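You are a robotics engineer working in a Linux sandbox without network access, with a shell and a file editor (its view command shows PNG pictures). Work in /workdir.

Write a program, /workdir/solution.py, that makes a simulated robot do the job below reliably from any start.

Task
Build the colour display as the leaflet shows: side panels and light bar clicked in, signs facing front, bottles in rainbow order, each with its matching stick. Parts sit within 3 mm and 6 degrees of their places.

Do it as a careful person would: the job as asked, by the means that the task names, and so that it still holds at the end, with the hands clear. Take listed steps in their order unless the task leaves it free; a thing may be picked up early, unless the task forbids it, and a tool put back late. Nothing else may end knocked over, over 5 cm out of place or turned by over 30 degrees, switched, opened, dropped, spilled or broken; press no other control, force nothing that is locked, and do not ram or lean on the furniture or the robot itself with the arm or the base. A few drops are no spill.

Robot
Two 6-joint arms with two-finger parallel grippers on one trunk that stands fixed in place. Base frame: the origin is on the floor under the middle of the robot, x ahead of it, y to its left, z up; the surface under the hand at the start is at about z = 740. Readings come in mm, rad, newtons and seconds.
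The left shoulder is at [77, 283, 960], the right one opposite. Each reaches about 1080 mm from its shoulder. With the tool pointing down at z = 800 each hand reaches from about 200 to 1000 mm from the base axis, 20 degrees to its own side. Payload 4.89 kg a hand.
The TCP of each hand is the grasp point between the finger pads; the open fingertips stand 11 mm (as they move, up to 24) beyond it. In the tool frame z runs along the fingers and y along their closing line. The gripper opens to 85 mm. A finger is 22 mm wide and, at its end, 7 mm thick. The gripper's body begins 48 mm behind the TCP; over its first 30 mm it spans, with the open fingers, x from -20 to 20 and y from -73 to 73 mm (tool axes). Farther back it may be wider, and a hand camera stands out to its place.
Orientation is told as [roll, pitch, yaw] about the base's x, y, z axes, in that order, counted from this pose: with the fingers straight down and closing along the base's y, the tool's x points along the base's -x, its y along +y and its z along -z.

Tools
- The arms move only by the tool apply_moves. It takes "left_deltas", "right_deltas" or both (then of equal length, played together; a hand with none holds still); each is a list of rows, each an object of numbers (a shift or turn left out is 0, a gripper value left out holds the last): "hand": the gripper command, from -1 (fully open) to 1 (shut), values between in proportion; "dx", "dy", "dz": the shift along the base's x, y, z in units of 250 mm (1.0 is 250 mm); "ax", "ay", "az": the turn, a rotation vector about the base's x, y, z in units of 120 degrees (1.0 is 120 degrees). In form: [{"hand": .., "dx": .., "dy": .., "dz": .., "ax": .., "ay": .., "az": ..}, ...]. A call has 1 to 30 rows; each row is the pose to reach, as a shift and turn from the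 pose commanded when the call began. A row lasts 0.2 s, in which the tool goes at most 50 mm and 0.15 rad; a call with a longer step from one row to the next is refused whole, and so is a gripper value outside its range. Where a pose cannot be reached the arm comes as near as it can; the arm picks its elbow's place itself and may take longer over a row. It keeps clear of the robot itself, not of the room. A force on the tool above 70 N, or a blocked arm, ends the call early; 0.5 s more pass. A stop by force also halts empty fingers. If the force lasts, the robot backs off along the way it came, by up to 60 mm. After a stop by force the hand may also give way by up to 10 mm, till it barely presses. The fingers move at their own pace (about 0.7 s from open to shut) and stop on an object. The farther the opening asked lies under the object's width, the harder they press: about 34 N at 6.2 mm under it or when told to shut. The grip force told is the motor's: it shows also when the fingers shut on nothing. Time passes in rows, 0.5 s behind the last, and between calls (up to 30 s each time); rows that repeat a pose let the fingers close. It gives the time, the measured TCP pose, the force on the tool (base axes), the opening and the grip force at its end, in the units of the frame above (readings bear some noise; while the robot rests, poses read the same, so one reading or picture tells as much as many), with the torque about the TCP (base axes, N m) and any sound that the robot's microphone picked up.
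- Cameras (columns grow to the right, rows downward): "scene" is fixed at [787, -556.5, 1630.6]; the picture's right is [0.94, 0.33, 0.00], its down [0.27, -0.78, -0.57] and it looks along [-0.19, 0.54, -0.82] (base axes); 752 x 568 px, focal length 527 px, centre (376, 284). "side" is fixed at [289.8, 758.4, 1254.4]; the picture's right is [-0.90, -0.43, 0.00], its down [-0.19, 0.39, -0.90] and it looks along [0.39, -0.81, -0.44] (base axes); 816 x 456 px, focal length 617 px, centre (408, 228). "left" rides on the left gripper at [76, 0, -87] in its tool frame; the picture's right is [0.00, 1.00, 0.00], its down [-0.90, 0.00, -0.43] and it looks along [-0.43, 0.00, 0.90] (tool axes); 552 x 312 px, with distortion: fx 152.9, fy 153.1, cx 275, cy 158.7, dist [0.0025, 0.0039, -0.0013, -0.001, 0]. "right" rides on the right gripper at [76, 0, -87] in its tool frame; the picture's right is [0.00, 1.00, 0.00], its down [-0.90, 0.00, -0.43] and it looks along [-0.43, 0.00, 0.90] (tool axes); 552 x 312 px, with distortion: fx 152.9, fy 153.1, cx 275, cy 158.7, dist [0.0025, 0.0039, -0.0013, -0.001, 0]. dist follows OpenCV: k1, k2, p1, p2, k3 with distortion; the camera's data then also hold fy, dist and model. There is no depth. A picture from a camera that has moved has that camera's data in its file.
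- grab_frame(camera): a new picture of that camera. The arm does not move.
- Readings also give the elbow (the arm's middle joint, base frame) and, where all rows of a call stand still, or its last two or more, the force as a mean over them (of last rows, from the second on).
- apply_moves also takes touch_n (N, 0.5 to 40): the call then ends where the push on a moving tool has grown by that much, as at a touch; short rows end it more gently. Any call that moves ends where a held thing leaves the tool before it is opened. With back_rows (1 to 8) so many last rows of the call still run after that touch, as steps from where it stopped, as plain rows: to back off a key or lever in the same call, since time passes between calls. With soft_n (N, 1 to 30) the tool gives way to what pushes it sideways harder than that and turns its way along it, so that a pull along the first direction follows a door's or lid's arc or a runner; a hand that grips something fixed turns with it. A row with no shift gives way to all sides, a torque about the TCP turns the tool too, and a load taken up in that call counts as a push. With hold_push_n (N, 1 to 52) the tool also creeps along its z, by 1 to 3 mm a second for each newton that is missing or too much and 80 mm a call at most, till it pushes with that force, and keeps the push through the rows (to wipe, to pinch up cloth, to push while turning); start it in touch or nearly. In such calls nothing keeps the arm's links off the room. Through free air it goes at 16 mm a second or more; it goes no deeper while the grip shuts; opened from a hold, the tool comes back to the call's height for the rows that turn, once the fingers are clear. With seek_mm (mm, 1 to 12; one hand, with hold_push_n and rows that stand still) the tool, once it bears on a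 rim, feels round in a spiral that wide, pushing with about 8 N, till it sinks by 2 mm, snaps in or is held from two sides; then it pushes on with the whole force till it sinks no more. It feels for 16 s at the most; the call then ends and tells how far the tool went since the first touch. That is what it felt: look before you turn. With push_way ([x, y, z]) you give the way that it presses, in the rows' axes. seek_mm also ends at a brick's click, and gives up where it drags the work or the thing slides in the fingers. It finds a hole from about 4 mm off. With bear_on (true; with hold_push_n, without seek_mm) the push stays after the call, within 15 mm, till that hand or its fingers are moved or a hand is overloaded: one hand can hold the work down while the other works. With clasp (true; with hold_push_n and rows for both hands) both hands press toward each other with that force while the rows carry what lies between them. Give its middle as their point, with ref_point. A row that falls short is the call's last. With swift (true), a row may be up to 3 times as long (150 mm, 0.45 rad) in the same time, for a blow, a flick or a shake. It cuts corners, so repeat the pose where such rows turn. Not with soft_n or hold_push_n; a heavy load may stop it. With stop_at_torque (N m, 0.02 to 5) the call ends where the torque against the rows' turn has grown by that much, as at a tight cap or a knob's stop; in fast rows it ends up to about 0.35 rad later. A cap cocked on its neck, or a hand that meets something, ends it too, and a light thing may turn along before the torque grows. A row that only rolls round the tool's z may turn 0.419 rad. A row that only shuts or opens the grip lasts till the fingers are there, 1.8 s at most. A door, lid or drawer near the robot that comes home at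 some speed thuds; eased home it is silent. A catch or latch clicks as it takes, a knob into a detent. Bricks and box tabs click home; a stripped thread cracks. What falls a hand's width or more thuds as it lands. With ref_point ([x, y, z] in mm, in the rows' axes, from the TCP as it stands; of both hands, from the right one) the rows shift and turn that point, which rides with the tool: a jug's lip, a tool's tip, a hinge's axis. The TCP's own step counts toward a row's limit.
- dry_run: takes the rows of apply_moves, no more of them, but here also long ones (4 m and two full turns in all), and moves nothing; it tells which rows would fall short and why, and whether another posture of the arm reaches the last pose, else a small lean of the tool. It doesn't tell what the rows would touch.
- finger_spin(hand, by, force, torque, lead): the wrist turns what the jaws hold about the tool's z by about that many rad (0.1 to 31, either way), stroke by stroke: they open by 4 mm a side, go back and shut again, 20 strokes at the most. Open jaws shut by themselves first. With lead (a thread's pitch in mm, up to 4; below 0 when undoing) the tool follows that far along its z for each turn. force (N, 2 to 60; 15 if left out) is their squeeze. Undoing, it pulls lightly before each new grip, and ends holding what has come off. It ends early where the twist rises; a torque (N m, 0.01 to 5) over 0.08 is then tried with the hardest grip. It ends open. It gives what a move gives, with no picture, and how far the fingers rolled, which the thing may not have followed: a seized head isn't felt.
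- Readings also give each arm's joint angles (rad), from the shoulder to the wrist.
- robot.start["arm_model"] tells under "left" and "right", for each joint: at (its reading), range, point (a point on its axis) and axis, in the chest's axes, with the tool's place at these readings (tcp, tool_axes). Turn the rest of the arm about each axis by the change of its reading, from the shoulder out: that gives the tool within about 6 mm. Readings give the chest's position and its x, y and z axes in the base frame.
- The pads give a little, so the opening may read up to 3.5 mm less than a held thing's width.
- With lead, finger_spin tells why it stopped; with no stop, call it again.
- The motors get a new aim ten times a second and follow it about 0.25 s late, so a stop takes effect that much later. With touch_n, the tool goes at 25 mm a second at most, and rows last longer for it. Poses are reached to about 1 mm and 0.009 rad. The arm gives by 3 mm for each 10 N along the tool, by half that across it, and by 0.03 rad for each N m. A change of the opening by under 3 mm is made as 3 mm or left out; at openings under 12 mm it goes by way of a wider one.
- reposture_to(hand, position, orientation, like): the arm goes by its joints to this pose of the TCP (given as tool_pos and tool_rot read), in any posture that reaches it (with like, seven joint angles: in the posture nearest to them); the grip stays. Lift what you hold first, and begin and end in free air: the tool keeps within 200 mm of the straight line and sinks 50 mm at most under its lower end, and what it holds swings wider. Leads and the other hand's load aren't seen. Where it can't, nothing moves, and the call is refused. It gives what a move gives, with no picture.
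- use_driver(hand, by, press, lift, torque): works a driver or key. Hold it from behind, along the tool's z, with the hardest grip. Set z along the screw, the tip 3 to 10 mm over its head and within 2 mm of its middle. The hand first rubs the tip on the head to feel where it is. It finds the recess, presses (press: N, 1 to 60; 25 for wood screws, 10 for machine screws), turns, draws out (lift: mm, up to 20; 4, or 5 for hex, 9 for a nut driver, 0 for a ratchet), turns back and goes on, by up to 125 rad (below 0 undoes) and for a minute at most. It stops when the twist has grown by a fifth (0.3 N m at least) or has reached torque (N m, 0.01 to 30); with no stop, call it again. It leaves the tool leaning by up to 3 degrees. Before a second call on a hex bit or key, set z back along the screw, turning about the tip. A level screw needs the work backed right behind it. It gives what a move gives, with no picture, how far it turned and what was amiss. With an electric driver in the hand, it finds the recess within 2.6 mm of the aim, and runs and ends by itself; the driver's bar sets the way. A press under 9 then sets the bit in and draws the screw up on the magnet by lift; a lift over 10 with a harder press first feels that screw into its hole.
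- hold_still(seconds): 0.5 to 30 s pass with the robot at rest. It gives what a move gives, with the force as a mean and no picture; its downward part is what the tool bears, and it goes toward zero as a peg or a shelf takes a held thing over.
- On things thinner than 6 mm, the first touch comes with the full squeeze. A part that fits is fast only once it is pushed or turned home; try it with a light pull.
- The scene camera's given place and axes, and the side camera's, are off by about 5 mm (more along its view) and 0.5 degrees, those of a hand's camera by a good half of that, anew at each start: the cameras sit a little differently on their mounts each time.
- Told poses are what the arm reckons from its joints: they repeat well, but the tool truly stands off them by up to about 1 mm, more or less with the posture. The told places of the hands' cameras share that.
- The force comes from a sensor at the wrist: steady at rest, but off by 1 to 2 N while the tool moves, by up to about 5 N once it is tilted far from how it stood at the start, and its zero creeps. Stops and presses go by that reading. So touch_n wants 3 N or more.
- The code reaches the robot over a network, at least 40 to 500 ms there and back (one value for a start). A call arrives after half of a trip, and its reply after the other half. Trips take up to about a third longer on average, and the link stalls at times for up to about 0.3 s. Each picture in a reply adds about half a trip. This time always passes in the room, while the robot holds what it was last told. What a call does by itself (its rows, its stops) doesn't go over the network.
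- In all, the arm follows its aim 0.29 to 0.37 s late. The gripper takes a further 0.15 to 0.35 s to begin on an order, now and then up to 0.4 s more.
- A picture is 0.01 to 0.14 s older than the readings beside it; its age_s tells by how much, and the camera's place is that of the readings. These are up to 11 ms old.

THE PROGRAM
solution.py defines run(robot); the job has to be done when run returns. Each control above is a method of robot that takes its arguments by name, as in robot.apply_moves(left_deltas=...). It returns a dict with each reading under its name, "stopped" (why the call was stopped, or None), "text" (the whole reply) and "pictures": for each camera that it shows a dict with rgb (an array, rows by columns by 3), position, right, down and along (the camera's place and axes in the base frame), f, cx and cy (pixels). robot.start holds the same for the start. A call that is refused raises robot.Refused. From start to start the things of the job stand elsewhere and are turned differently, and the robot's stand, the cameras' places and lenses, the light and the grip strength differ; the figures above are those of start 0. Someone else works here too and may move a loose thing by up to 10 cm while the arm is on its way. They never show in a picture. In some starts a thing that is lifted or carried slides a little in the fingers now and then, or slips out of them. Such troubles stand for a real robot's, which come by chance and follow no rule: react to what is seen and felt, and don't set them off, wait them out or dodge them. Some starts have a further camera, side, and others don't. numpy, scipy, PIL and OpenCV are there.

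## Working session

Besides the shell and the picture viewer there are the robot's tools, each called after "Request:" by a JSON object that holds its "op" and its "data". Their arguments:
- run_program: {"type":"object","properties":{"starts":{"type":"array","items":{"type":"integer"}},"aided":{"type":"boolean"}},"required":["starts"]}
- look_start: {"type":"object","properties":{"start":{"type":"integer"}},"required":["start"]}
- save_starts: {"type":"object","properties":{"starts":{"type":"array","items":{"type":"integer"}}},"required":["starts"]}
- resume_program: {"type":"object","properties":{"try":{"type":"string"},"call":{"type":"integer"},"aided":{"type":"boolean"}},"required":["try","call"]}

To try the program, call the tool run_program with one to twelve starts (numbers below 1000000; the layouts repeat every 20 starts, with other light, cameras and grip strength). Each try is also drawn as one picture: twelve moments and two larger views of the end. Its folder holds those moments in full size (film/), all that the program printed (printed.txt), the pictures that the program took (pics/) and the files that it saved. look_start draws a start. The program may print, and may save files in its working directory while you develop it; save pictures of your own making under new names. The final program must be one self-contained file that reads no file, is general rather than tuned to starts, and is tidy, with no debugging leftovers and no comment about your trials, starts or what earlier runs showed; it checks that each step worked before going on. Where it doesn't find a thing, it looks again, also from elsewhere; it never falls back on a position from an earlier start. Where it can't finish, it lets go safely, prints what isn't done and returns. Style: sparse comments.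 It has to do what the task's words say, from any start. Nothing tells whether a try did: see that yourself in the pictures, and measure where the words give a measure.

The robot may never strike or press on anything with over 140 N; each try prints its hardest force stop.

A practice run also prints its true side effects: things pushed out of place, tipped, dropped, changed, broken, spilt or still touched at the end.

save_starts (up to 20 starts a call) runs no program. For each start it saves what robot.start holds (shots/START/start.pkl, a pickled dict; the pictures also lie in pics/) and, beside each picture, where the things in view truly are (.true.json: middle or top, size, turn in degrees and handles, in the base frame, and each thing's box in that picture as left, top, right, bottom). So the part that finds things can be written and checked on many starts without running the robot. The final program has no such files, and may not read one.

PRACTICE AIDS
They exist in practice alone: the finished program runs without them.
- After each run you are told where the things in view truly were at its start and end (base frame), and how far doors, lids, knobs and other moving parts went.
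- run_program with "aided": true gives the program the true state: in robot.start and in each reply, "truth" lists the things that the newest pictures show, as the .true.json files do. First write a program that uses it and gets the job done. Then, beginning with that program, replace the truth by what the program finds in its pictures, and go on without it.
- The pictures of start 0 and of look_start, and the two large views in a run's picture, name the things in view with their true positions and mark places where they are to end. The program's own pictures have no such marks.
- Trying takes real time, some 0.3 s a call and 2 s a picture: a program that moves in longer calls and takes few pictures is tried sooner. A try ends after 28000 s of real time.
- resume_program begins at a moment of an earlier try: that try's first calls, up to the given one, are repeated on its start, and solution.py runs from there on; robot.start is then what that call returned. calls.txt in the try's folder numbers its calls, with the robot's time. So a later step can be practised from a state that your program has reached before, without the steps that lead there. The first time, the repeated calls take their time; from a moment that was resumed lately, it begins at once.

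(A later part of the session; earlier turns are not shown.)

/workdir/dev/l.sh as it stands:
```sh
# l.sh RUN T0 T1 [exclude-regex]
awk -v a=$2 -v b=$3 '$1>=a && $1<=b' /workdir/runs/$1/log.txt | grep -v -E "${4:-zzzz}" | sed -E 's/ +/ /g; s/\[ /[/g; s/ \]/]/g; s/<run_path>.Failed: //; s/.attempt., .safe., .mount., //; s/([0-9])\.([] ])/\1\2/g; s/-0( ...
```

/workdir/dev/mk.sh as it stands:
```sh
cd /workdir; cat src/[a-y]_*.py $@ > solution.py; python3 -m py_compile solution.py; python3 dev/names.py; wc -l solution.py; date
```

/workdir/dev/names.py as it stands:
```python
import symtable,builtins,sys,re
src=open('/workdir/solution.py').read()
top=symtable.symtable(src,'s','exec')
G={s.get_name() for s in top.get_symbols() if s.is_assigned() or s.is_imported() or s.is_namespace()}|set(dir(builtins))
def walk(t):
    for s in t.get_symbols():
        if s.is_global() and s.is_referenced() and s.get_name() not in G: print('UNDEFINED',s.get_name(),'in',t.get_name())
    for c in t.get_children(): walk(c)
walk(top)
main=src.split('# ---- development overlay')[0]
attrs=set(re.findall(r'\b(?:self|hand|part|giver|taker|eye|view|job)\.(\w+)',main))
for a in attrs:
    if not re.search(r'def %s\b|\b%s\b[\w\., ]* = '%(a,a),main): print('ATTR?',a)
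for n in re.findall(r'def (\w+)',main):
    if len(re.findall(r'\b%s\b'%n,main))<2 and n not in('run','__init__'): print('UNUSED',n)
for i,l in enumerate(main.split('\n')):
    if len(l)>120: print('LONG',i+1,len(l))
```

```bash
cd /workdir; for r in 053_start176 053_start178; do echo == $r; grep -E 'DROP|TROUBLE|MOVED' runs/$r/log.txt | cut -c1-200; done
```

```text
== 053_start176
232 DROP light bar [  -2.1 -144.9   47.3   -0.1    0.2    0.1]
232 TROUBLE <run_path>.Failed: dropped ['attempt', 'safe', 'mount', 'mount', 'put', 'put', 'travel', 'follow']
432   MOVED upper display shelf [10. 37.  0.] -90.0 0
437 TROUBLE <run_path>.Failed: it isn't where it was ['attempt', 'safe', 'mount', 'mount', 'take']
576   MOVED red tester bottle [-40. -13. -41.] -117.0 90
576 DROP red bottle [ 24.8 120.   77.2   0.    0.1  -0.1]
576 TROUBLE <run_path>.Failed: dropped ['attempt', 'safe', 'mount', 'mount', 'put', 'put', 'travel', 'follow']
729   MOVED orange tester bottle [-374.    4. -791.] -131.0 95
729 DROP orange bottle [-56.2 160.4  58.3  -0.2  -0.2  -0.2]
729 TROUBLE <run_path>.Failed: dropped ['attempt', 'safe', 'mount', 'mount', 'put', 'put', 'travel', 'follow']
732   MOVED orange tester bottle [2. 0. 0.] -133.0 90
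817 TROUBLE <run_path>.Failed: it isn't to be seen ['attempt', 'safe', 'mount', 'mount', 'seek']
917 TROUBLE <run_path>.Failed: it isn't to be seen ['attempt', 'safe', 'mount', 'mount', 'seek']
950   MOVED yellow tester bottle [ -30. -300.  -27.] -164.0 95
950 DROP yellow bottle [ 1.7 38.4 77.2 -0.2 -0.1  0.2]
950 TROUBLE <run_path>.Failed: dropped ['attempt', 'safe', 'mount', 'mount', 'put', 'put', 'travel', 'follow']
1150   MOVED red tester stick [ 3.  0. -1.] -90.0 6
1182   MOVED orange tester stick [ 3.  0. -1.] -90.0 6
1212   MOVED yellow tester stick [ 3.  1. -1.] -90.0 6
1330 TROUBLE <run_path>.Failed: it had to be laid where there is more room ['attempt', 'safe', 'mount', 'mount', 'take', 'take_fallen']
1386   MOVED purple tester bottle [-216. -133.  -51.] 112.0 90
1386 DROP purple bottle [-7.5 38.2 26.3  0.2  0.2 -0. ]
1386 TROUBLE <run_path>.Failed: dropped ['attempt', 'safe', 'mount', 'mount', 'put', 'put', 'travel', 'follow']
1508 TROUBLE <run_path>.Failed: the fingers didn't get it ['attempt', 'safe', 'mount', 'mount', 'take', 'take_fallen', 'pass_over', 'take_over', 'close_on']
1521   MOVED purple tester bottle [-4.  8. -6.] 102.0 90
1674   MOVED pink tester bottle [-118. -102.  -51.] 175.0 91
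1674 DROP pink bottle [-93.1 112.3  20.8   0.1   0.1  -0.1]
1674 TROUBLE <run_path>.Failed: dropped ['attempt', 'safe', 'mount', 'mount', 'put', 'put', 'travel', 'follow']
1675   MOVED pink tester bottle [-298.  224. -738.] 20.0 89
1676   MOVED pink tester bottle [-10.  -6.  -2.] 21.0 90
1765 TROUBLE <run_path>.Failed: it isn't to be seen ['attempt', 'safe', 'mount', 'mount', 'seek']
1887 TROUBLE <run_path>.Failed: it isn't to be seen ['attempt', 'safe', 'mount', 'mount', 'seek']
1943   MOVED green tester stick [ 3. -1.  0.] -90.0 6
1964   MOVED blue tester stick [-44.  79. -41.] -142.0 90
1964 DROP blue stick [-45.2 -96.   29.2  -0.1  -0.1   0.2]
1964 TROUBLE <run_path>.Failed: dropped ['attempt', 'safe', 'mount', 'mount', 'put', 'put', 'travel', 'follow']
2021   MOVED green tester stick [-2.  0.  0.] -90.0 4
2023   MOVED green tester stick [-2.  0.  0.] -90.0 1
2025   MOVED green tester stick [4. 0. 0.] -90.0 6
2086   MOVED blue tester stick [4. 0. 0.] -90.0 6
2122   MOVED purple tester stick [4. 0. 0.] -90.0 6
2142   MOVED pink tester stick [ 62. 110. -41.] 1.0 87
2142 DROP pink stick [ -38.6 -160.3   29.2    0.     0.1   -0.1]
2142 TROUBLE <run_path>.Failed: dropped ['attempt', 'safe', 'mount', 'mount', 'put', 'put', 'travel', 'follow']
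2294 DROP front sign [  -8.2 -163.5   40.2   -0.    -3.6    0.1]
2294 TROUBLE <run_path>.Failed: dropped ['attempt', 'safe', 'mount', 'mount', 'put', 'put', 'travel', 'follow']
== 053_start178
234 DROP light bar [ 40.6 -82.9  26.4   0.2   0.2  -0.2]
234 TROUBLE <run_path>.Failed: dropped ['attempt', 'safe', 'mount', 'mount', 'put', 'put', 'travel', 'follow']
423   MOVED red tester bottle [  2. -11. -13.] -115.0 0
423 DROP red bottle [ 18.3 158.8  77.2   0.2   0.1   0.4]
423 TROUBLE <run_path>.Failed: dropped ['attempt', 'safe', 'mount', 'mount', 'put', 'put', 'travel', 'follow']
543   MOVED yellow tester bottle [ 57.  13. -42.] 179.0 90
543 DROP yellow bottle [-15.3 147.9  49.2   0.1   0.1   0.5]
543 TROUBLE <run_path>.Failed: dropped ['attempt', 'safe', 'mount', 'mount', 'put', 'put', 'travel', 'follow']
702   MOVED red tester stick [-66.   2. -60.] -88.0 99
702 DROP red stick [-123.6 -310.5   22.    -0.1    0.6    2.8]
702 TROUBLE <run_path>.Failed: dropped ['attempt', 'safe', 'mount', 'mount', 'put', 'put', 'travel', 'follow']
888   MOVED orange tester stick [ 3.  0. -1.] -90.0 6
924   MOVED yellow tester stick [ 2.  0. -1.] -90.0 6
951   MOVED green tester bottle [-156. -223.  -61.] -153.0 122
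951 DROP green bottle [-35.4 184.9  27.   -0.2  -0.1  -0.2]
951 TROUBLE <run_path>.Failed: dropped ['attempt', 'safe', 'mount', 'mount', 'put', 'put', 'travel', 'follow']
953   MOVED green tester bottle [ 185. -138. -729.] 61.0 93
954   MOVED green tester bottle [-1.  1. -1.] 63.0 90
1039 TROUBLE <run_path>.Failed: it isn't to be seen ['attempt', 'safe', 'mount', 'mount', 'seek']
1142 TROUBLE <run_path>.Failed: it isn't to be seen ['attempt', 'safe', 'mount', 'mount', 'seek']
1176   MOVED blue tester bottle [-110. -113.  -20.] -70.0 0
1176 DROP blue bottle [-53.6 160.5  27.1   0.1   0.2  -0. ]
1176 TROUBLE <run_path>.Failed: dropped ['attempt', 'safe', 'mount', 'mount', 'put', 'put', 'travel', 'follow']
1258 TROUBLE <run_path>.Failed: it is out of reach ['attempt', 'safe', 'mount', 'mount', 'take', 'follow', 'follow']
1325   MOVED purple tester bottle [-74. -28. -25.] -66.0 54
1325 DROP purple bottle [-111.1  172.1   16.2    2.3    1.8  166.8]
1325 TROUBLE <run_path>.Failed: dropped ['attempt', 'safe', 'mount', 'mount', 'put', 'put', 'travel', 'follow']
1327   MOVED purple tester bottle [-101.   21. -205.] -104.0 127
1328   MOVED purple tester bottle [ -8734.   4216. -60578.] 91.0 97
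1426 TROUBLE <run_path>.Failed: it isn't to be seen ['attempt', 'safe', 'mount', 'mount', 'seek']
1529 TROUBLE <run_path>.Failed: it isn't to be seen ['attempt', 'safe', 'mount', 'mount', 'seek']
1604   MOVED green tester stick [3. 1. 0.] -90.0 6
1626   MOVED blue tester stick [-83. 254. -57.] -167.0 90
1626 DROP blue stick [-23.8 -55.1  38.4  -0.    0.3  -0.2]
1626 TROUBLE <run_path>.Failed: dropped ['attempt', 'safe', 'mount', 'mount', 'put', 'put', 'travel', 'follow']
1687   MOVED blue tester stick [-3.  0.  0.] -166.0 90
1755   MOVED blue tester stick [3. 0. 0.] -90.0 6
1781   MOVED purple tester stick [-36. 129. -58.] 36.0 88
1781 DROP purple stick [ -43.7 -188.5   29.5    0.1    0.7    0.4]
1781 TROUBLE <run_path>.Failed: dropped ['attempt', 'safe', 'mount', 'mount', 'put', 'put', 'travel', 'follow']
1842 TROUBLE <run_path>.Failed: the fingers didn't get it ['attempt', 'safe', 'mount', 'mount', 'take', 'take_fallen', 'pinch', 'close_on']
1905   MOVED purple tester stick [1. 4. 0.] 35.0 88
1966   MOVED purple tester stick [3. 0. 0.] -90.0 6
1993   MOVED pink tester stick [ 37.  72. -48.] 161.0 75
1993 DROP pink stick [ -38.6 -160.6   29.1   -0.     0.     0.2]
1993 TROUBLE <run_path>.Failed: dropped ['attempt', 'safe', 'mount', 'mount', 'put', 'put', 'travel', 'follow']
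2117   MOVED pink tester stick [3. 1. 0.] -90.0 6
2148 DROP front sign [-41.  -99.3  24.1   0.1  -5.3   0.1]
2148 TROUBLE <run_path>.Failed: dropped ['attempt', 'safe', 'mount', 'mount', 'put', 'put', 'travel', 'follow']
2217 TROUBLE <run_path>.Failed: it had to be laid where there is more room ['attempt', 'safe', 'mount', 'mount', 'take', 'take_fallen']
2292 TROUBLE <run_path>.Failed: the fingers didn't get it ['attempt', 'safe', 'mount', 'mount', 'take', 'take_fallen', 'pinch', 'close_on']
2365 TROUBLE <run_path>.Failed: the fingers didn't get it ['attempt', 'safe', 'mount', 'mount', 'take', 'take_fallen', 'pinch', 'close_on']
```

```bash
cd /workdir; cat src/b_kit.py
```

```text
# ---------------------------------------------------------------- the kit

UPPER = {"red": 82, "orange": 12, "yellow": -58}
LOWER = {"green": 117, "blue": 47, "purple": -23, "pink": -93}
STICK_ASIDE = -33
LEVER = 75  # a part pinched farther from its middle droops


def across(half, count=2):
    return np.linspace(-half, half, count)


def tester_holes(x, row, z):
    return ([circle(x, y, 13.75, z) for y in row.values()]
            + [oblong(x, y + STICK_ASIDE, 3.6, 9, z) for y in row.values()])


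def white_top(depth, width, z):
    x, y = depth / 2, width / 2
    return [("white", 1, grid(across(x - 5, 3), across(y - 5, 7), z)),
            ("white", -0.4, grid(across(x + 12), across(y - 20, 4), z)),
            ("white", -0.4, grid(across(x - 5, 3), across(y + 12), z))]


BASE = Shape([plate(140, 290, 16, 8)], white_top(140, 290, 16),
             tester_holes(-26, LOWER, 16) + [oblong(-59, 0, 4.6, 181, 16)]
             + [oblong(40, y, 36.4, 6.4, 16) for y in (-128, 128)]
             + [circle(40, y, 3.2, 16, 8) for y in (-70, 70)])
SHELF = Shape([plate(56, 290, 14, 5)], white_top(56, 290, 14),
              tester_holes(-9, UPPER, 14) + [oblong(19, 0, 4.6, 121, 14)]
              + [oblong(0, y, 23, 7.2, 14) for y in (-128, 128)])
SHELF_EDGE = Shape(SHELF.solids, [
    ("white", 1, grid(28, across(138, 9), (3, 7, 11))), ("white", -0.4, grid(28, across(155), (4, 10))),
    ("white", -0.5, grid(30, across(100, 4), (-9, 23)))])
PANEL = Shape([slab("plum", 54, 6, (10, 68)), slab("plum", 35, 6, (0, 12)), slab("plum", 22, 6, (66, 80))],
              [("plum", 1, grid(across(24, 4), 0, (14, 30, 48, 65))), ("plum", 0.3, grid(across(8), 0, (72, 77))),
               ("plum", -0.4, grid(across(33), 0, (20, 40, 60, 78)))])
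BAR = Shape([slab("cream", 15, 174, (17, 22)), slab("steel", 18, 180, (8, 18))]
            + [turned("brass", [(2.5, 0), (2.5, 9)], y) for y in (-70, 70)],
            [("cream", 1, grid(across(4, 3), across(83, 9), 21)), ("cream", -0.4, grid(across(4), across(102), 21)),
             ("cream", -0.4, grid(across(21), across(70, 4), 21)), ("cream", -0.3, grid(0, across(70, 4), (3, 35)))])
BAR_BELOW = Shape(BAR.solids, [
    ("white", 1, grid(across(5, 3), across(84, 8), 8)), ("gold", 0.3, grid(0, across(70), (2, 6))),
    ("white", -0.4, grid(across(4), across(102), 8)), ("white", -0.5, grid(across(21), across(70, 4), 8))])
BAR_PEGS = Shape(BAR.solids, [("brass", 1, grid(0, y, (2, 4, 6))) for y in (-70, 70)]
                 + [("brass", -1, grid(0, (-80, -60, 0, 60, 80), 4))])
RAINBOW = Shape([slab(None, 4, 175, (20, 65))],
                [(colour, 0.2, grid(-2, 75 - 25 * i, (30, 55))) for i, colour in enumerate([*UPPER, *LOWER])])
HEADER = Shape([slab("plum", 4, 190, (11, 115)), slab("plum", 4, 120, (0, 13))],
               [("plum", 1, grid(-2, across(88, 9), 111)), ("plum", 0.5, grid(-2, (-90, -72, 72, 90), (80, 95)))]
               + RAINBOW.marks)
HEADER_BACK = Shape(HEADER.solids, [
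    ("plum", 1, grid(2, across(88, 7), (18, 48, 78, 108))), ("plum", -0.5, grid(2, across(107), (25, 63, 100))),
    ("plum", -0.5, grid(2, across(75, 3), (-10, 127)))])
SIGN = Shape([slab("gold", 4, 180, (0, 28))],
             [("gold", 1, grid(0, across(86, 12), (12, 25))), ("gold", -0.4, grid(0, across(98), (12, 25))),
              ("gold", -0.3, grid(0, across(60, 3), 42))])


def bottle(colour):
    return Shape([turned(colour, [(12, 0), (13, 2), (13, 29), (11.7, 33.5), (8, 37)]),
                  turned("black", [(7.5, 38.5), (7, 70)])],
                 [(colour, 1, grid(across(7), across(7), (8, 18, 29))),
                  ("black", 0.6, grid(across(3), across(3), (44, 55, 66))),
                  (colour, -0.4, grid(across(17), across(17), 18))])


def stick(colour):
    outline = [(6.5, 52), (7, 60), (6.8, 68), (5.6, 74), (3.4, 77.7), (1, 79)]
    nail = [(x + 3.6 * (k * half / 7) ** 2, k * half, z)
            for half, z in outline for k in (-1, -0.6, 0, 0.6, 1) for x in (-1.25, 0)]
    return Shape([Solid(colour, nail), slab("ivory", 2.5, 8, (0, 52))],
                 [(colour, 1, grid(0.5, across(4, 3), (55, 61, 67, 73))),
                  ("white", 0.3, grid(0, across(1.5), (8, 20, 30, 40, 47))),
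                  ("white", -0.15, grid(0, across(9), (8, 20, 30, 40))),
                  (colour, -0.4, grid(0, across(12), (56, 70))), (colour, -0.4, grid(0, across(3), (42, 88)))])


def grips(at, yaws, pitches, beyond):
    """Tool poses in a part's frame that pinch it at a point so far beyond the TCP."""
    return [pose(at, pitch=pitch, yaw=yaw) @ DOWN @ pose((0, 0, -beyond)) for pitch in pitches for yaw in yaws]


def side_grips(height, beyond):
    return [pose((0, y, height), pitch=side) @ grip
            for grip in grips((0, 0, 0), (90, -90), (0,), beyond) for y in (-38, 38) for side in (-90, 90)]


def hook(rim, slant, depth, opening, yaw=0):
    """The tool's pose with one finger so far under a point of a flat part's rim, slanting down at this angle."""
    return rim @ pose(roll=slant) @ pose((0, opening / 2, depth - fingertip(opening)), yaw=yaw)


class Part:
    holder = None    # what it stands in on the board
    other_looks = ()  # when it has toppled
    stand = 0        # its foot's height over the board there
    bulk = 0         # how far over its middle its coloured piece sits
    turns = range(-90, 90, 6)
    alike = (0,)     # turns about z that leave it the same
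    leans = ((0, 0),)  # rolls and pitches at which it may rest in a slot
    play = (1.5, 1.5, 2)
    halfway = []     # grips by which it is turned over in two passes from hand to hand
    clicks = False
    widest = 73      # of the pinches
    telling = 0.25   # the share of its edges that must show in its seat
    lean_in = 0      # pitch at which it is put in
    sink = 6         # how far under its seat it is pushed while feeling for it
    clearance = 10   # how much wider than it the fingers open to let go
    sweeps = ()      # to stand it upright: the fingertips' height, pitch and yaw, two openings, strokes along x

    def __init__(self, name, shape, on, seat, depth):
        self.name, self.shape, self.on, self.place, self.depth = name, shape, on, pose(seat), depth
        self.pose, self.home, self.found, self.misses, self.shunts, self.tries = None, None, False, [], 0, 0
        self.size = np.ptp(shape.skin, axis=0)
        self.middle = shape.skin.min(0) + self.size / 2
        self.pivot = self.middle + self.bulk * UP
        inner = np.maximum(self.size / 2 - 5, 0)
        self.core = np.clip(shape.skin[::3], self.middle - inner, self.middle + inner)

    @property
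    def seat(self):
        return self.on.pose @ self.place

    def in_seat(self):
        return norm(gap(self.seat, self.pose)[0]) < 3 and tilt(self.pose) < 12

    def in_holder(self):
        return self.holder and tilt(self.pose) < 8

    def straight(self):
        return self.in_seat() and tilt(self.pose) < (4.5 if self.sweeps else 5.5)

    def width_in(self, grip):
        points = apply(inv(grip), self.shape.skin)
        return np.ptp(points[(abs(points[:, 0]) < 11) & (points[:, 2] < 22), 1])

    def closing_lines(self):
        """Directions across the part as it lies, each with the sine of its angle to the nearest face's normal."""
        long = self.size.argmax()
        lines = [(self.pose @ pose(yaw=yaw))[:3, i] for yaw in self.alike if 0 <= yaw < 90 for i in {0, 1, 2} - {long}]
        level = unit(np.cross(self.pose[:3, long], UP))
        askew = min(norm(np.cross(lines, level), axis=1))
        lines += [self.pose[:3, long]] * bool(self.size[long] < self.widest)
        return [(y, 0) for y in lines if abs(y[2]) < 0.75] + [(level, askew)] * bool(askew > 0.14)

    def pinches(self):
        """Tool poses that close across the part: pose, the points between the fingers, lever arm, askewness."""
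        skin, long, half = apply(self.pose, self.shape.skin), self.size.argmax(), min(self.size.max() / 2, LEVER)
        for (y, askew), pitch in product(self.closing_lines(), range(-45, 46, 15)):
            x, frame = unit(np.cross(UP, y)), pose(apply(self.pose, self.middle))
            frame[:3, :3] = np.c_[x, y, np.cross(x, y)] @ pose(pitch=pitch)[:3, :3]
            for along in across(half, int(half / 3)) if tilt(frame @ DOWN) < 50 else ():
                at = moved(frame, along * self.pose[:3, long])
                points = apply(inv(at), skin)
                points = points[abs(points[:, 0]) < 11]
                tips = min(points[:, 2].max() + 2, points[:, 2].min() + 22)
                points = points[points[:, 2] < tips]
                low, high = points[:, 1].min(), points[:, 1].max()
                if high - low < self.widest:
                    tcp = (0, (low + high) / 2, tips - fingertip(high - low))
                    yield at @ pose(tcp), points - tcp, abs(along) * norm(self.pose[:2, long]), askew

    def rims(self):
        """Places on the lower rim of a part that is too wide to pinch: z into it, y out of its upper face."""
        return []

    def missed(self, tool):
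        """How often the fingers came away empty from this pose."""
        return sum(norm(gap(tool, miss)[0]) < 5 for miss in self.misses)

    def flips(self, T):
        """The pose, and the turned ones that may be mistaken for it."""
        return [T @ pose(self.pivot, roll, pitch) @ pose(-self.pivot) for roll, pitch in product((0, 180), repeat=2)]

    def topples(self, T):
        """The flips that keep the part's ends on their sides, as toppling does."""
        return [T for T in self.flips(T) if T[:3, 1] @ (np.eye(4) if self.pose is None else self.pose)[:3, 1] >= 0]

    def right_way_round(self, T, views):
        """The true one of the poses that look alike."""
        return T


class Panel(Part):
    holder = Shape([slab(None, 56, 22, (-2, 10))])
    stand, width, clicks, alike = 2, 6, True, (0, 180)
    grips = grips((0, 0, 62), (0,), (-10, -22), 12)


class Bar(Part):
    holder = Shape([turned(None, [(7, -3), (7, 8)], y) for y in (-70, 70)])
    stand, width, clicks, alike, play, sink = 3, 18, True, (0, 180), (0.4, 1, 2), -3.6
    other_looks, bulk, widest = (BAR_BELOW, BAR_PEGS), 4, 21
    grips, halfway = grips((0, 0, 13), (90, -90), (0,), 16.4), side_grips(15, 14)

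    def flips(self, T):
        return [moved(T @ pose(self.pivot, pitch=pitch) @ pose(-self.pivot), -lower * UP)
                for lower in (0, 6) for pitch in range(0, 360, 90)]

    def right_way_round(self, T, views):
        if self.pose is None or abs(T[2, 2]) < 0.7 or all(view.dazzled for view in views):
            return T
        *toppled, upright = sorted(self.flips(T)[:4], key=tilt, reverse=True)
        if Evidence(BAR, views, []).promise(apply(upright, BAR.marks[0][2])).mean() > 0.15:
            return upright
        pegs = Evidence(BAR_PEGS, views, [])
        return favour_first([(T, pegs.climb(T, (2, 2, 2, 0, 0, 0))[1]) for T in toppled])[0]


class Shelf(Part):
    width, turns, play = 56, range(0, 360, 6), (0.1, 0.1, 2)
    other_looks = (SHELF_EDGE,)
    grips, halfway = grips((0, 0, 7), (90, -90), (0,), 13.7), side_grips(7, 26)

    def right_way_round(self, T, views):
        flips = self.flips(T)
        holes = [shows_holes(T, views) for T in flips]
        if max(holes) > 0.4:
            return flips[np.argmax(holes)]
        return min(self.topples(T), key=lambda T: max(apply(inv(T), view.pose[:3, 3])[2] for view in views))


class Header(Part):
    holder = Shape([slab(None, 18, 136, (-2, 11))])
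    stand, width, turns, play, telling = 2, 4, range(0, 360, 9), (0.3, 2, 1.5), 0.55
    leans = ((0, 0), (0, -6.5), (0, 6.5))
    other_looks = (HEADER_BACK,)
    halfway = [pose((0, 68 * side, 55), roll=-90 * side) @ grip
               for grip in grips((0, 0, 0), (90, -90), (0,), 12) for side in (-1, 1)]
    grips = grips((0, 0, 88), (90, -90), (0,), 12) + grips((0, 0, 105), (90, -90), (0,), 12)
    sweeps = [(107, 0, 90, 40, 40, (-18, 18, 0))]

    def rims(self):
        spots = ([(y, 115, 180) for y in across(64, 5)] + [(y, 0, 0) for y in across(46, 3)]
                 + [(95 * side, z, 90 * side) for side in (-1, 1) for z in range(12, 115, 5)])
        face_down = pose(yaw=180 * (self.pose[2, 0] < 0))
        return [face_down @ pose((-2, y, z), roll) @ pose(yaw=-90) for y, z, roll in spots]

    def right_way_round(self, T, views):
        flips = self.flips(T)
        rainbow = np.max([Evidence(RAINBOW, [view], []).rate(np.array(flips)) for view in views], axis=0)
        if rainbow.max() > 0.55:
            return flips[rainbow.argmax()]
        if abs(T[2, 0]) > 0.6:
            return max(T, T @ pose(yaw=180), key=lambda T: T[2, 0])
        return T if self.pose is None else min(flips, key=lambda T: norm(gap(self.pose, T)[1]))


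class Sign(Part):
    holder = Shape([slab(None, 16, 190, (-2, 9))])
    stand, width, play, telling, lean_in, sink, clearance = 1.5, 4, (0.3, 1.5, 1.5), 0.35, -6, -3, 4
    grips, halfway = grips((0, 0, 24), (90, -90), (0,), 21.5), side_grips(14, 16)

    def right_way_round(self, T, views):
        if abs(T[2, 2]) > 0.7:
            upright, on_its_head = sorted(self.topples(T), key=tilt)
            return upright if self.pose is None or tilt(self.pose) < 90 else on_its_head
        face_up, face_down = sorted(self.topples(T), key=lambda T: T[2, 0])
        return face_up if shows_lettering(face_up, views) else face_down


class Bottle(Part):
    holder = Shape([turned(None, [(17, 0), (17, 6)])])
    width, bulk, turns, play = 15, -17, (0,), (0.3, 0.3, 0)
    alike = range(-180, 180, 15)
    grips = grips((0, 0, 57), (0,), (-10, -22), 12)


class Stick(Part):
    holder = Shape([slab(None, 16, 22, (0, 16))])
    width, bulk, turns, clearance = 14, 26, (0,), 7
    leans = ((0, 0), (0, -6), (0, 6), (-6, 0), (6, 0))
    grips = grips((1.5, 0, 64), (0,), (-10, -22), 10)
    sweeps = [(69, -20, 90, 28, 6.5, (-5, 2.3)), (70, -12, 0, 32, 17, ())]


def leaflet(base):
    """The parts in the order in which they go on."""
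    shelf = Shelf("shelf", SHELF, base, (40, 0, 74), 12)
    parts = [Panel("right side panel", PANEL, base, (40, -128, 6), 10),
             Panel("left side panel", PANEL, base, (40, 128, 6), 10),
             Bar("light bar", BAR, base, (40, 0, 8), 8),
             shelf, Header("header sign", HEADER, shelf, (19, 0, 4), 10)]
    for row, on, x, z in ((UPPER, shelf, -9, 5), (LOWER, base, -26, 7)):
        parts += [Bottle(c + " bottle", bottle(c), on, (x, y, z), 9) for c, y in row.items()]
        parts += [Stick(c + " stick", stick(c), on, (x, y + STICK_ASIDE, z), 9) for c, y in row.items()]
    return parts + [Sign("front sign", SIGN, base, (-59, 0, 8), 8)]
```

```bash
cd /workdir; cat src/d_hand.py; bash dev/l.sh 053_start176 2140 2262 'search|NOREACH' | head -80
```

```text
# ---------------------------------------------------------------- moving

def blend(A, B, share):
    """A tool pose between A and B, turning the way that keeps the wrist off its stop."""
    turns = [heading(T @ DOWN) for T in (A, B)]
    swings = [gap(pose(yaw=turn) @ DOWN, T)[1] for turn, T in zip(turns, (A, B))]
    at, turn, swing = ((1 - share) * a + share * b for a, b in ((A[:3, 3], B[:3, 3]), turns, swings))
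    return moved(pose(at, yaw=turn) @ DOWN, turn=swing)


def line(A, B, step):
    shift, turn = gap(A, B)
    turn = max(norm(turn), np.radians(abs(heading(A @ DOWN) - heading(B @ DOWN))))
    count = int(np.ceil(max(norm(shift) / step, turn / 0.12, 1e-3)))
    return [blend(A, B, i / count) for i in range(1, count + 1)]


class Ground:
    """Heights of the known things, seen from above. What is under the split height has a map of its own."""

    CELL = 2.5

    def __init__(self, things, floor, margin, split=0):
        self.heights, self.split = np.full((480, 800, 2), floor, np.float32), split
        for shape, T in things:
            points = apply(T, shape.skin)
            np.maximum.at(self.heights, self.cells(points), points[:, 2])
        size = 1 + 2 * round(margin / self.CELL)
        self.heights = ndimage.maximum_filter(self.heights, (size, size, 1))

    def cells(self, points):
        rows, columns = np.clip((points[:, :2] + (0, 1000)) / self.CELL, 0, (479, 799)).astype(int).T
        return rows, columns, (points[:, 2] > self.split).astype(int)

    def depths(self, points):
        return self.heights[self.cells(points)] - points[:, 2]

    def lift(self, points):
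        """How far the points must rise to be clear."""
        return self.depths(points).max()

    def fall(self, points):
        """How far the least supported half of the points is from resting on something."""
        depths, sides = self.depths(points), np.array(circle(0, 0, 1, 0, 8)) @ (points - points.mean(0)).T > -3
        return max(-depths[side].max() for side in sides)


class Hand:
    """One arm. `aim` is the pose last commanded, `grip` the tool's pose in the held part's frame."""

    def __init__(self, robot, side):
        self.robot, self.side = robot, side
        self.outward = 1 if side == "left" else -1
        self.shoulder = np.array(robot.start["arm_model"][side]["point"][0][:2])
        self.mount, self.balance, self.dazzled = np.eye(4), np.ones(3), False
        self.part, self.grip, self.source, self.clicked = None, None, None, False
        self.read(robot.start)
        self.aim, self.opening = self.pose, 85

    def read(self, reply):
        self.pose = pose(reply[self.side + "_tool_pos"], *np.degrees(reply[self.side + "_tool_rot"])) @ DOWN
        self.width = reply[self.side + "_width"]
        self.joints = reply[self.side + "_joint angles"]
        heard = reply["text"].partition("heard")[2]
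        self.clicked |= "snap" in heard or "click" in heard
        if self.part:
            self.part.pose = self.pose @ inv(self.grip)
            if self.width < 1.5 or "left the tool" in (reply["stopped"] or ""):
                # the arm goes on a little before it stops
                self.part.pose = moved(self.part.pose, 0.3 * gap(self.pose, self.source)[0])
                self.part, self.aim = None, self.pose
                raise Failed("it left the fingers")

    def rows(self, path):
        keys = ("dx", "dy", "dz", "ax", "ay", "az", "hand")
        steps = [np.r_[shift / 250, np.degrees(turn) / 120, 1 - self.opening / 42.5]
                 for shift, turn in (gap(self.aim, T) for T in path)]
        return {self.side + "_deltas": [dict(zip(keys, step.tolist())) for step in steps]}

    def play(self, path, **options):
        """Runs along the poses; tells whether something stopped it."""
        for first in range(0, len(path), 30):
            piece = path[first:first + 30]
            reply = self.robot.apply_moves(**self.rows(piece), **options)
            self.aim = piece[-1]
            self.read(reply)
            if reply["stopped"]:
                nearest = min(piece, key=lambda T: norm(gap(T, self.pose)[0]))
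                self.aim = moved(nearest, UP * gap(nearest, self.pose)[0])
                return True
        return False

    def arrived(self, goal):
        shift, turn = gap(goal, self.pose)
        return norm(shift) < 1.8 and norm(turn) < 0.02

    def settle(self):
        """Makes the commanded pose known again after a contact or a shortfall."""
        goal = moved(self.pose, 3 * UP)
        angles = Rotation.from_matrix((goal @ DOWN)[:3, :3]).as_euler("xyz")
        try:
            reply = self.robot.reposture_to(hand=self.side, position=goal[:3, 3].tolist(),
                                            orientation=angles.tolist(), like=list(self.joints))
        except self.robot.Refused:
            self.aim = self.pose
        else:
            self.aim = goal
            self.read(reply)

    def follow(self, path, exact=True):
        if self.play(path):
            raise Failed("the arm was stopped on its way")
        if not self.arrived(path[-1]):
            self.settle()
            if exact and (self.play(line(self.aim, path[-1], 20)) or not self.arrived(path[-1])):
                self.settle()
                raise Failed("it is out of reach")

    def shift(self, by, step=20, **options):
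        return self.play(line(self.aim, moved(self.aim, by), step), **options)

    def feel(self, down, step=2.2):
        return self.shift(-down * UP, step, touch_n=4)

    def press(self, force):
        self.play([self.aim] * 8, hold_push_n=force, push_way=[0, 0, -1])
        self.aim = moved(self.aim, UP * (gap(self.aim, self.pose)[0] - 0.4 * force))

    def open(self, opening):
        self.opening = min(opening, 85)
        self.play([self.aim])

    def close_on(self, part, grip, width, least=None):
        self.open(0)
        if not (least or max(width - 3.5, 1.5)) < self.width < width + 2.5:
            self.open(max(width, self.width) + 12)
            raise Failed("the fingers didn't get it")
        self.part, self.grip, self.source, part.misses = part, grip, self.pose, []

    def let_go(self):
        part, self.part = self.part, None
        if part:
            self.open(self.width + part.clearance)

    def reaches(self, *path):
        return "every row is in reach" in self.robot.dry_run(**self.rows(path))["text"]

    @property
    def slack(self):
        """How far the held part may slide down and still be held."""
        if not self.part:
            return 0
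        points = apply(inv(self.grip), self.part.shape.skin)
        return fingertip(self.width) - 4 - points[abs(points[:, 0]) < 11, 2].min(initial=20)

    @property
    def shape(self):
        return gripper(2 * round(self.width / 2))
2142 MOVED pink tester stick [62 110 -41] 1.0 87
2142 DROP pink stick [-38.6 -160.3 29.2 0 0.1 -0.1]
2142 TROUBLE dropped ['mount', 'put', 'put', 'travel', 'follow']
2145 MOUNT pink stick [-38.6 -160.3 29.2 0 0.1 -0.1]
2145 SEEK pink stick
2162 fit follow_board white [268, 269, 270, 271] [0.5 0.3 -0.4 0 0 0] 0.97
2162 fit measure pink [268, 269, 270, 271] [-0.7 0.5 -0.8 0.9 -0.9 -14.4] 0.70
2162 fit measure pink [268, 269, 270, 271] [3.8 -0.2 0.1 -0.5 -0.1 0] 0.95
2162 fit measure pink [268, 269, 270, 271] [0.6 -0.1 -0.2 0.5 -2.9 -14.7] 0.63
2162 fit measure pink [268, 269, 270, 271] [2.9 0.1 0.2 0.9 -0.1 0] 0.76
2162 fit measure pink [268, 269, 270, 271] [3.6 -0.4 -1.3 -1.1 -5.3 -2.5] 0.83
2162 fit measure pink [268, 269, 270, 271] [2.1 0.3 0.1 0.4 -0.9 0] 0.68
2162 fit measure pink [268, 269, 270, 271] [0.1 -0.1 0 -0.1 -0.1 -2.3] 0.76
2162 fit measure pink [268, 269, 270, 271] [2.1 0.3 0.1 0.5 -0.9 0] 0.68
2162 fit measure pink [268, 269, 270, 271] [0.1 0 0 0 -0.3 0.8] 0.74
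2162 fit measure pink [268, 269, 270, 271] [2.4 0.3 0.1 0.5 -0.9 0] 0.67
2162 fit measure pink [268, 269, 270, 271] [0.3 0.3 0.3 0.5 0 0] 0.51
2162 fit measure pink [268, 269, 270, 271] [2.8 0 0.5 1.1 -5.2 -18.3] 0.61
2162 fit measure pink [268, 269, 270, 271] [2.6 0.1 0.1 0.9 -0.1 0] 0.75
2162 fit measure pink [268, 269, 270, 271] [0.6 0.1 -1.1 1.8 -0.7 -12.7] 0.81
2162 fit measure pink [268, 269, 270, 271] [3.5 -0.2 0.1 -0.8 -0.1 0] 0.95
2162 fit measure pink [268, 269, 270, 271] [0.6 -0.1 -0.2 0.4 -3 -14.6] 0.63
2162 fit measure pink [268, 269, 270, 271] [2.9 0.1 0.2 0.9 -0.1 0] 0.76
2162 fit measure pink [268, 269, 270, 271] [2.2 0 -1.4 -1.7 -4.4 -4] 0.86
2162 fit measure pink [268, 269, 270, 271] [1.4 0.3 0 0.8 -0.8 0] 0.71
2162 fit measure pink [268, 269, 270, 271] [0.1 0 -0.2 0.2 -1.1 1.3] 0.79
2162 fit measure pink [268, 269, 270, 271] [2.4 0.3 0.1 0.6 -0.9 0] 0.66
2162 fit measure pink [268, 269, 270, 271] [-0.1 0 0 0.2 0.6 -3] 0.71
2162 fit measure pink [268, 269, 270, 271] [1.9 0.3 0.1 0.4 -0.9 0] 0.68
2162 fit measure pink [268, 269, 270, 271] [2.8 0 0.5 1 -5.4 -18.7] 0.61
2162 fit measure pink [268, 269, 270, 271] [2.5 0.1 0.1 0.8 -0.1 0] 0.75
2162 SPOT pink stick True [-4.2 -170.2 17.4 137.8 -89.8 133.4] ERR [0.8 0.7 0.5] tilt 87/90.2
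2187 fit measure pink [272, 273, 274, 275] [1.2 -0.1 0.4 0 -2.5 -2.7] 0.66
2187 fit measure pink [272, 273, 274, 275] [1.7 0 -0.4 0.1 -0.6 0] 0.76
2187 fit measure pink [272, 273, 274, 275] [1.4 -0.1 0.5 -0.1 -2 -3.9] 0.70
2187 fit measure pink [272, 273, 274, 275] [1.4 0.1 -0.5 0.2 -0.7 -0.1] 0.77
2187 fit measure pink [272, 273, 274, 275] [1 7.9 1.4 6.8 -1.8 -0.2] 0.18
2187 fit measure pink [272, 273, 274, 275] [-0.2 3.8 0.1 3.6 0.2 0] 0.24
2187 fit measure pink [272, 273, 274, 275] [-0.1 3.8 0.3 3.4 0.6 0.1] 0.26
2187 fit measure pink [272, 273, 274, 275] [0.1 2 0 1.7 0 0] 0.25
2187 fit measure pink [272, 273, 274, 275] [3.9 -0.6 4.1 -0.6 -5.7 -2.1] 0.33
2187 fit measure pink [272, 273, 274, 275] [0.3 0.9 0.8 0.8 0 0] 0.47
2187 fit measure pink [272, 273, 274, 275] [-0.4 1 1.6 1 0.7 0.2] 0.48
2187 fit measure pink [272, 273, 274, 275] [-0.4 -0.6 0.6 -0.6 0 0] 0.54
2187 fit measure pink [272, 273, 274, 275] [2.6 0.2 -0.3 -0.2 -4.2 5.7] 0.68
2187 fit measure pink [272, 273, 274, 275] [3.2 0.1 0 0.2 -1 0.1] 0.63
2187 fit measure pink [272, 273, 274, 275] [-0.1 0 0 -0.1 1 -1.5] 0.67
2187 fit measure pink [272, 273, 274, 275] [2.3 0.1 0.1 0.2 -0.7 0.1] 0.58
2187 fit measure pink [272, 273, 274, 275] [1.5 -0.1 0.4 -0.1 -1.9 -3.9] 0.70
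2187 fit measure pink [272, 273, 274, 275] [1.4 0.1 -0.5 0.2 -0.7 -0.1] 0.77
2187 fit measure pink [272, 273, 274, 275] [-3.4 1.4 0.4 -1.7 1.9 -0.6] 0.23
2187 fit measure pink [272, 273, 274, 275] [-1.9 2.7 1.2 5.1 0.1 0] 0.18
2187 fit measure pink [272, 273, 274, 275] [2.7 0.1 5.6 0.2 -3.9 -1.8] 0.51
2187 fit measure pink [272, 273, 274, 275] [0.5 0.4 0.4 0.4 0 0] 0.48
2187 fit measure pink [272, 273, 274, 275] [2.2 0.1 -0.3 -0.5 -4.5 7.3] 0.71
2187 fit measure pink [272, 273, 274, 275] [3.1 0.2 0 0.5 -1 0.1] 0.63
2187 WAYS right [-4.2 -170.2 17 175.2 -89.3 96.1] 108 136 w8 a0.0 [694 -220 787 0 0 -89] [582 -32 864 0 50 -101] [594 32 907 0 -50 -101]
2202 GRIP right pink stick 8.0 [-4.2 -170.2 17 175.2 -89.3 96.1] [17.4 -0.2 0 176.4 89.2 176.5] ERR [0.7 0.7 -0.3] tilt 87/90.7
2220 fit take_over pink [276, 277] [-1 -0.1 -0.6 -0.1 2.9 -2.4] 0.70
2220 fit take_over pink [276, 277] [2.5 -0.2 -0.9 -1.3 4.1 -0.2] 0.60
2220 fit take_over pink [276, 277] [0.3 0.7 -0.1 0 -0.9 1.3] 0.06
2220 fit take_over pink [276, 277] [-4.6 -0.9 -0.8 -1 6.4 0.9] 0.13
2220 fit take_over pink [276, 277] [0.7 -2 0.1 -2.5 -1.7 0.3] 0.24
2220 fit take_over pink [276, 277] [1.4 -0.3 1.9 -0.1 -6.3 -1.6] 0.27
2220 fit take_over pink [276, 277] [1.9 -0.2 6.8 0.1 -5.3 -1.4] 0.48
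2220 fit take_over pink [276, 277] [-0.7 -0.1 2.8 -0.1 2.3 -2] 0.68
2220 fit take_over pink [276, 277] [-0.9 0 -4 0 3.3 -1.6] 0.68
2220 fit take_over pink [276, 277] [0 -0.1 0.2 0.2 -3.2 -2.5] 0.47
2220 fit take_over pink [276, 277] [-2.5 -0.1 -2.4 0.1 -3.9 -2.6] 0.41
2220 fit take_over pink [276, 277] [1 -0.2 1.1 -1 2.5 -0.9] 0.24
2220 fit take_over pink [276, 277] [1.3 0.1 0.3 1.1 1.5 -0.9] 0.20
2220 fit take_over pink [276, 277] [-1 0 -1.2 -0.2 -1.2 -1.2] 0.20
2225 GRIP left pink stick 14.0 [-113.5 34.2 101.5 -0.2 -40.2 -101] [-0.2 0 73.8 0 -10 0] ERR [0.2 0.7 0.4] tilt 36/40.2
2225 LETGO pink stick [-87.5 160.2 94.5 -0.2 -40.2 -101] [-1.4 -2.4 -0.4] ERR [0.2 0.7 0.4] tilt 36/40.2
2253 fit follow_board white [278, 279, 280] [-0.6 0.3 0.4 0 0 0.1] 0.98
2253 fit fit_grip pink [278, 279, 280] [1.2 0.4 0.6 0.2 0.3 0] 0.72
2253 fit fit_grip pink [278, 279, 280] [-5.1 0.4 1.2 0.2 6 0] 0.71
2253 fit fit_grip pink [278, 279, 280] [7.3 0.4 1 0.2 -5.4 0] 0.70
2253 fit fit_grip pink [278, 279, 280] [1.5 0.4 4.1 0.2 -0.2 0] 0.71
2253 fit fit_grip pink [278, 279, 280] [2 0.5 -0.9 0.3 -1.1 0] 0.53
```

```bash
cd /workdir; cp -r src /tmp/src_053; bash dev/mk.sh; awk 'length>120' solution.py; grep -n -E 'truth|open\(.*["'"'"']w|pickle|log\(' solution.py | head; head -30 solution.py
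```

```text
1746 solution.py
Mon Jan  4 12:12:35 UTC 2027
"""Builds the colour display in the order of its leaflet.

Lengths are in mm, poses are 4x4 matrices. A part's frame has its origin under
the middle of its foot, x toward the back of the display and z up.
"""
from contextlib import suppress
from functools import lru_cache
from itertools import groupby, product

import cv2
import numpy as np
from numpy.linalg import inv, norm
from scipy import ndimage
from scipy.spatial import ConvexHull, cKDTree
from scipy.spatial.transform import Rotation

UP = np.array([0.0, 0.0, 1.0])
DOWN = np.diag([-1.0, 1.0, -1.0, 1.0])


class Failed(Exception):
    """A step did not work."""


# ---------------------------------------------------------------- poses

def pose(at=(0, 0, 0), roll=0, pitch=0, yaw=0):
    T = np.eye(4)
    T[:3, :3] = Rotation.from_euler("xyz", [roll, pitch, yaw], degrees=True).as_matrix()
    T[:3, 3] = at
```

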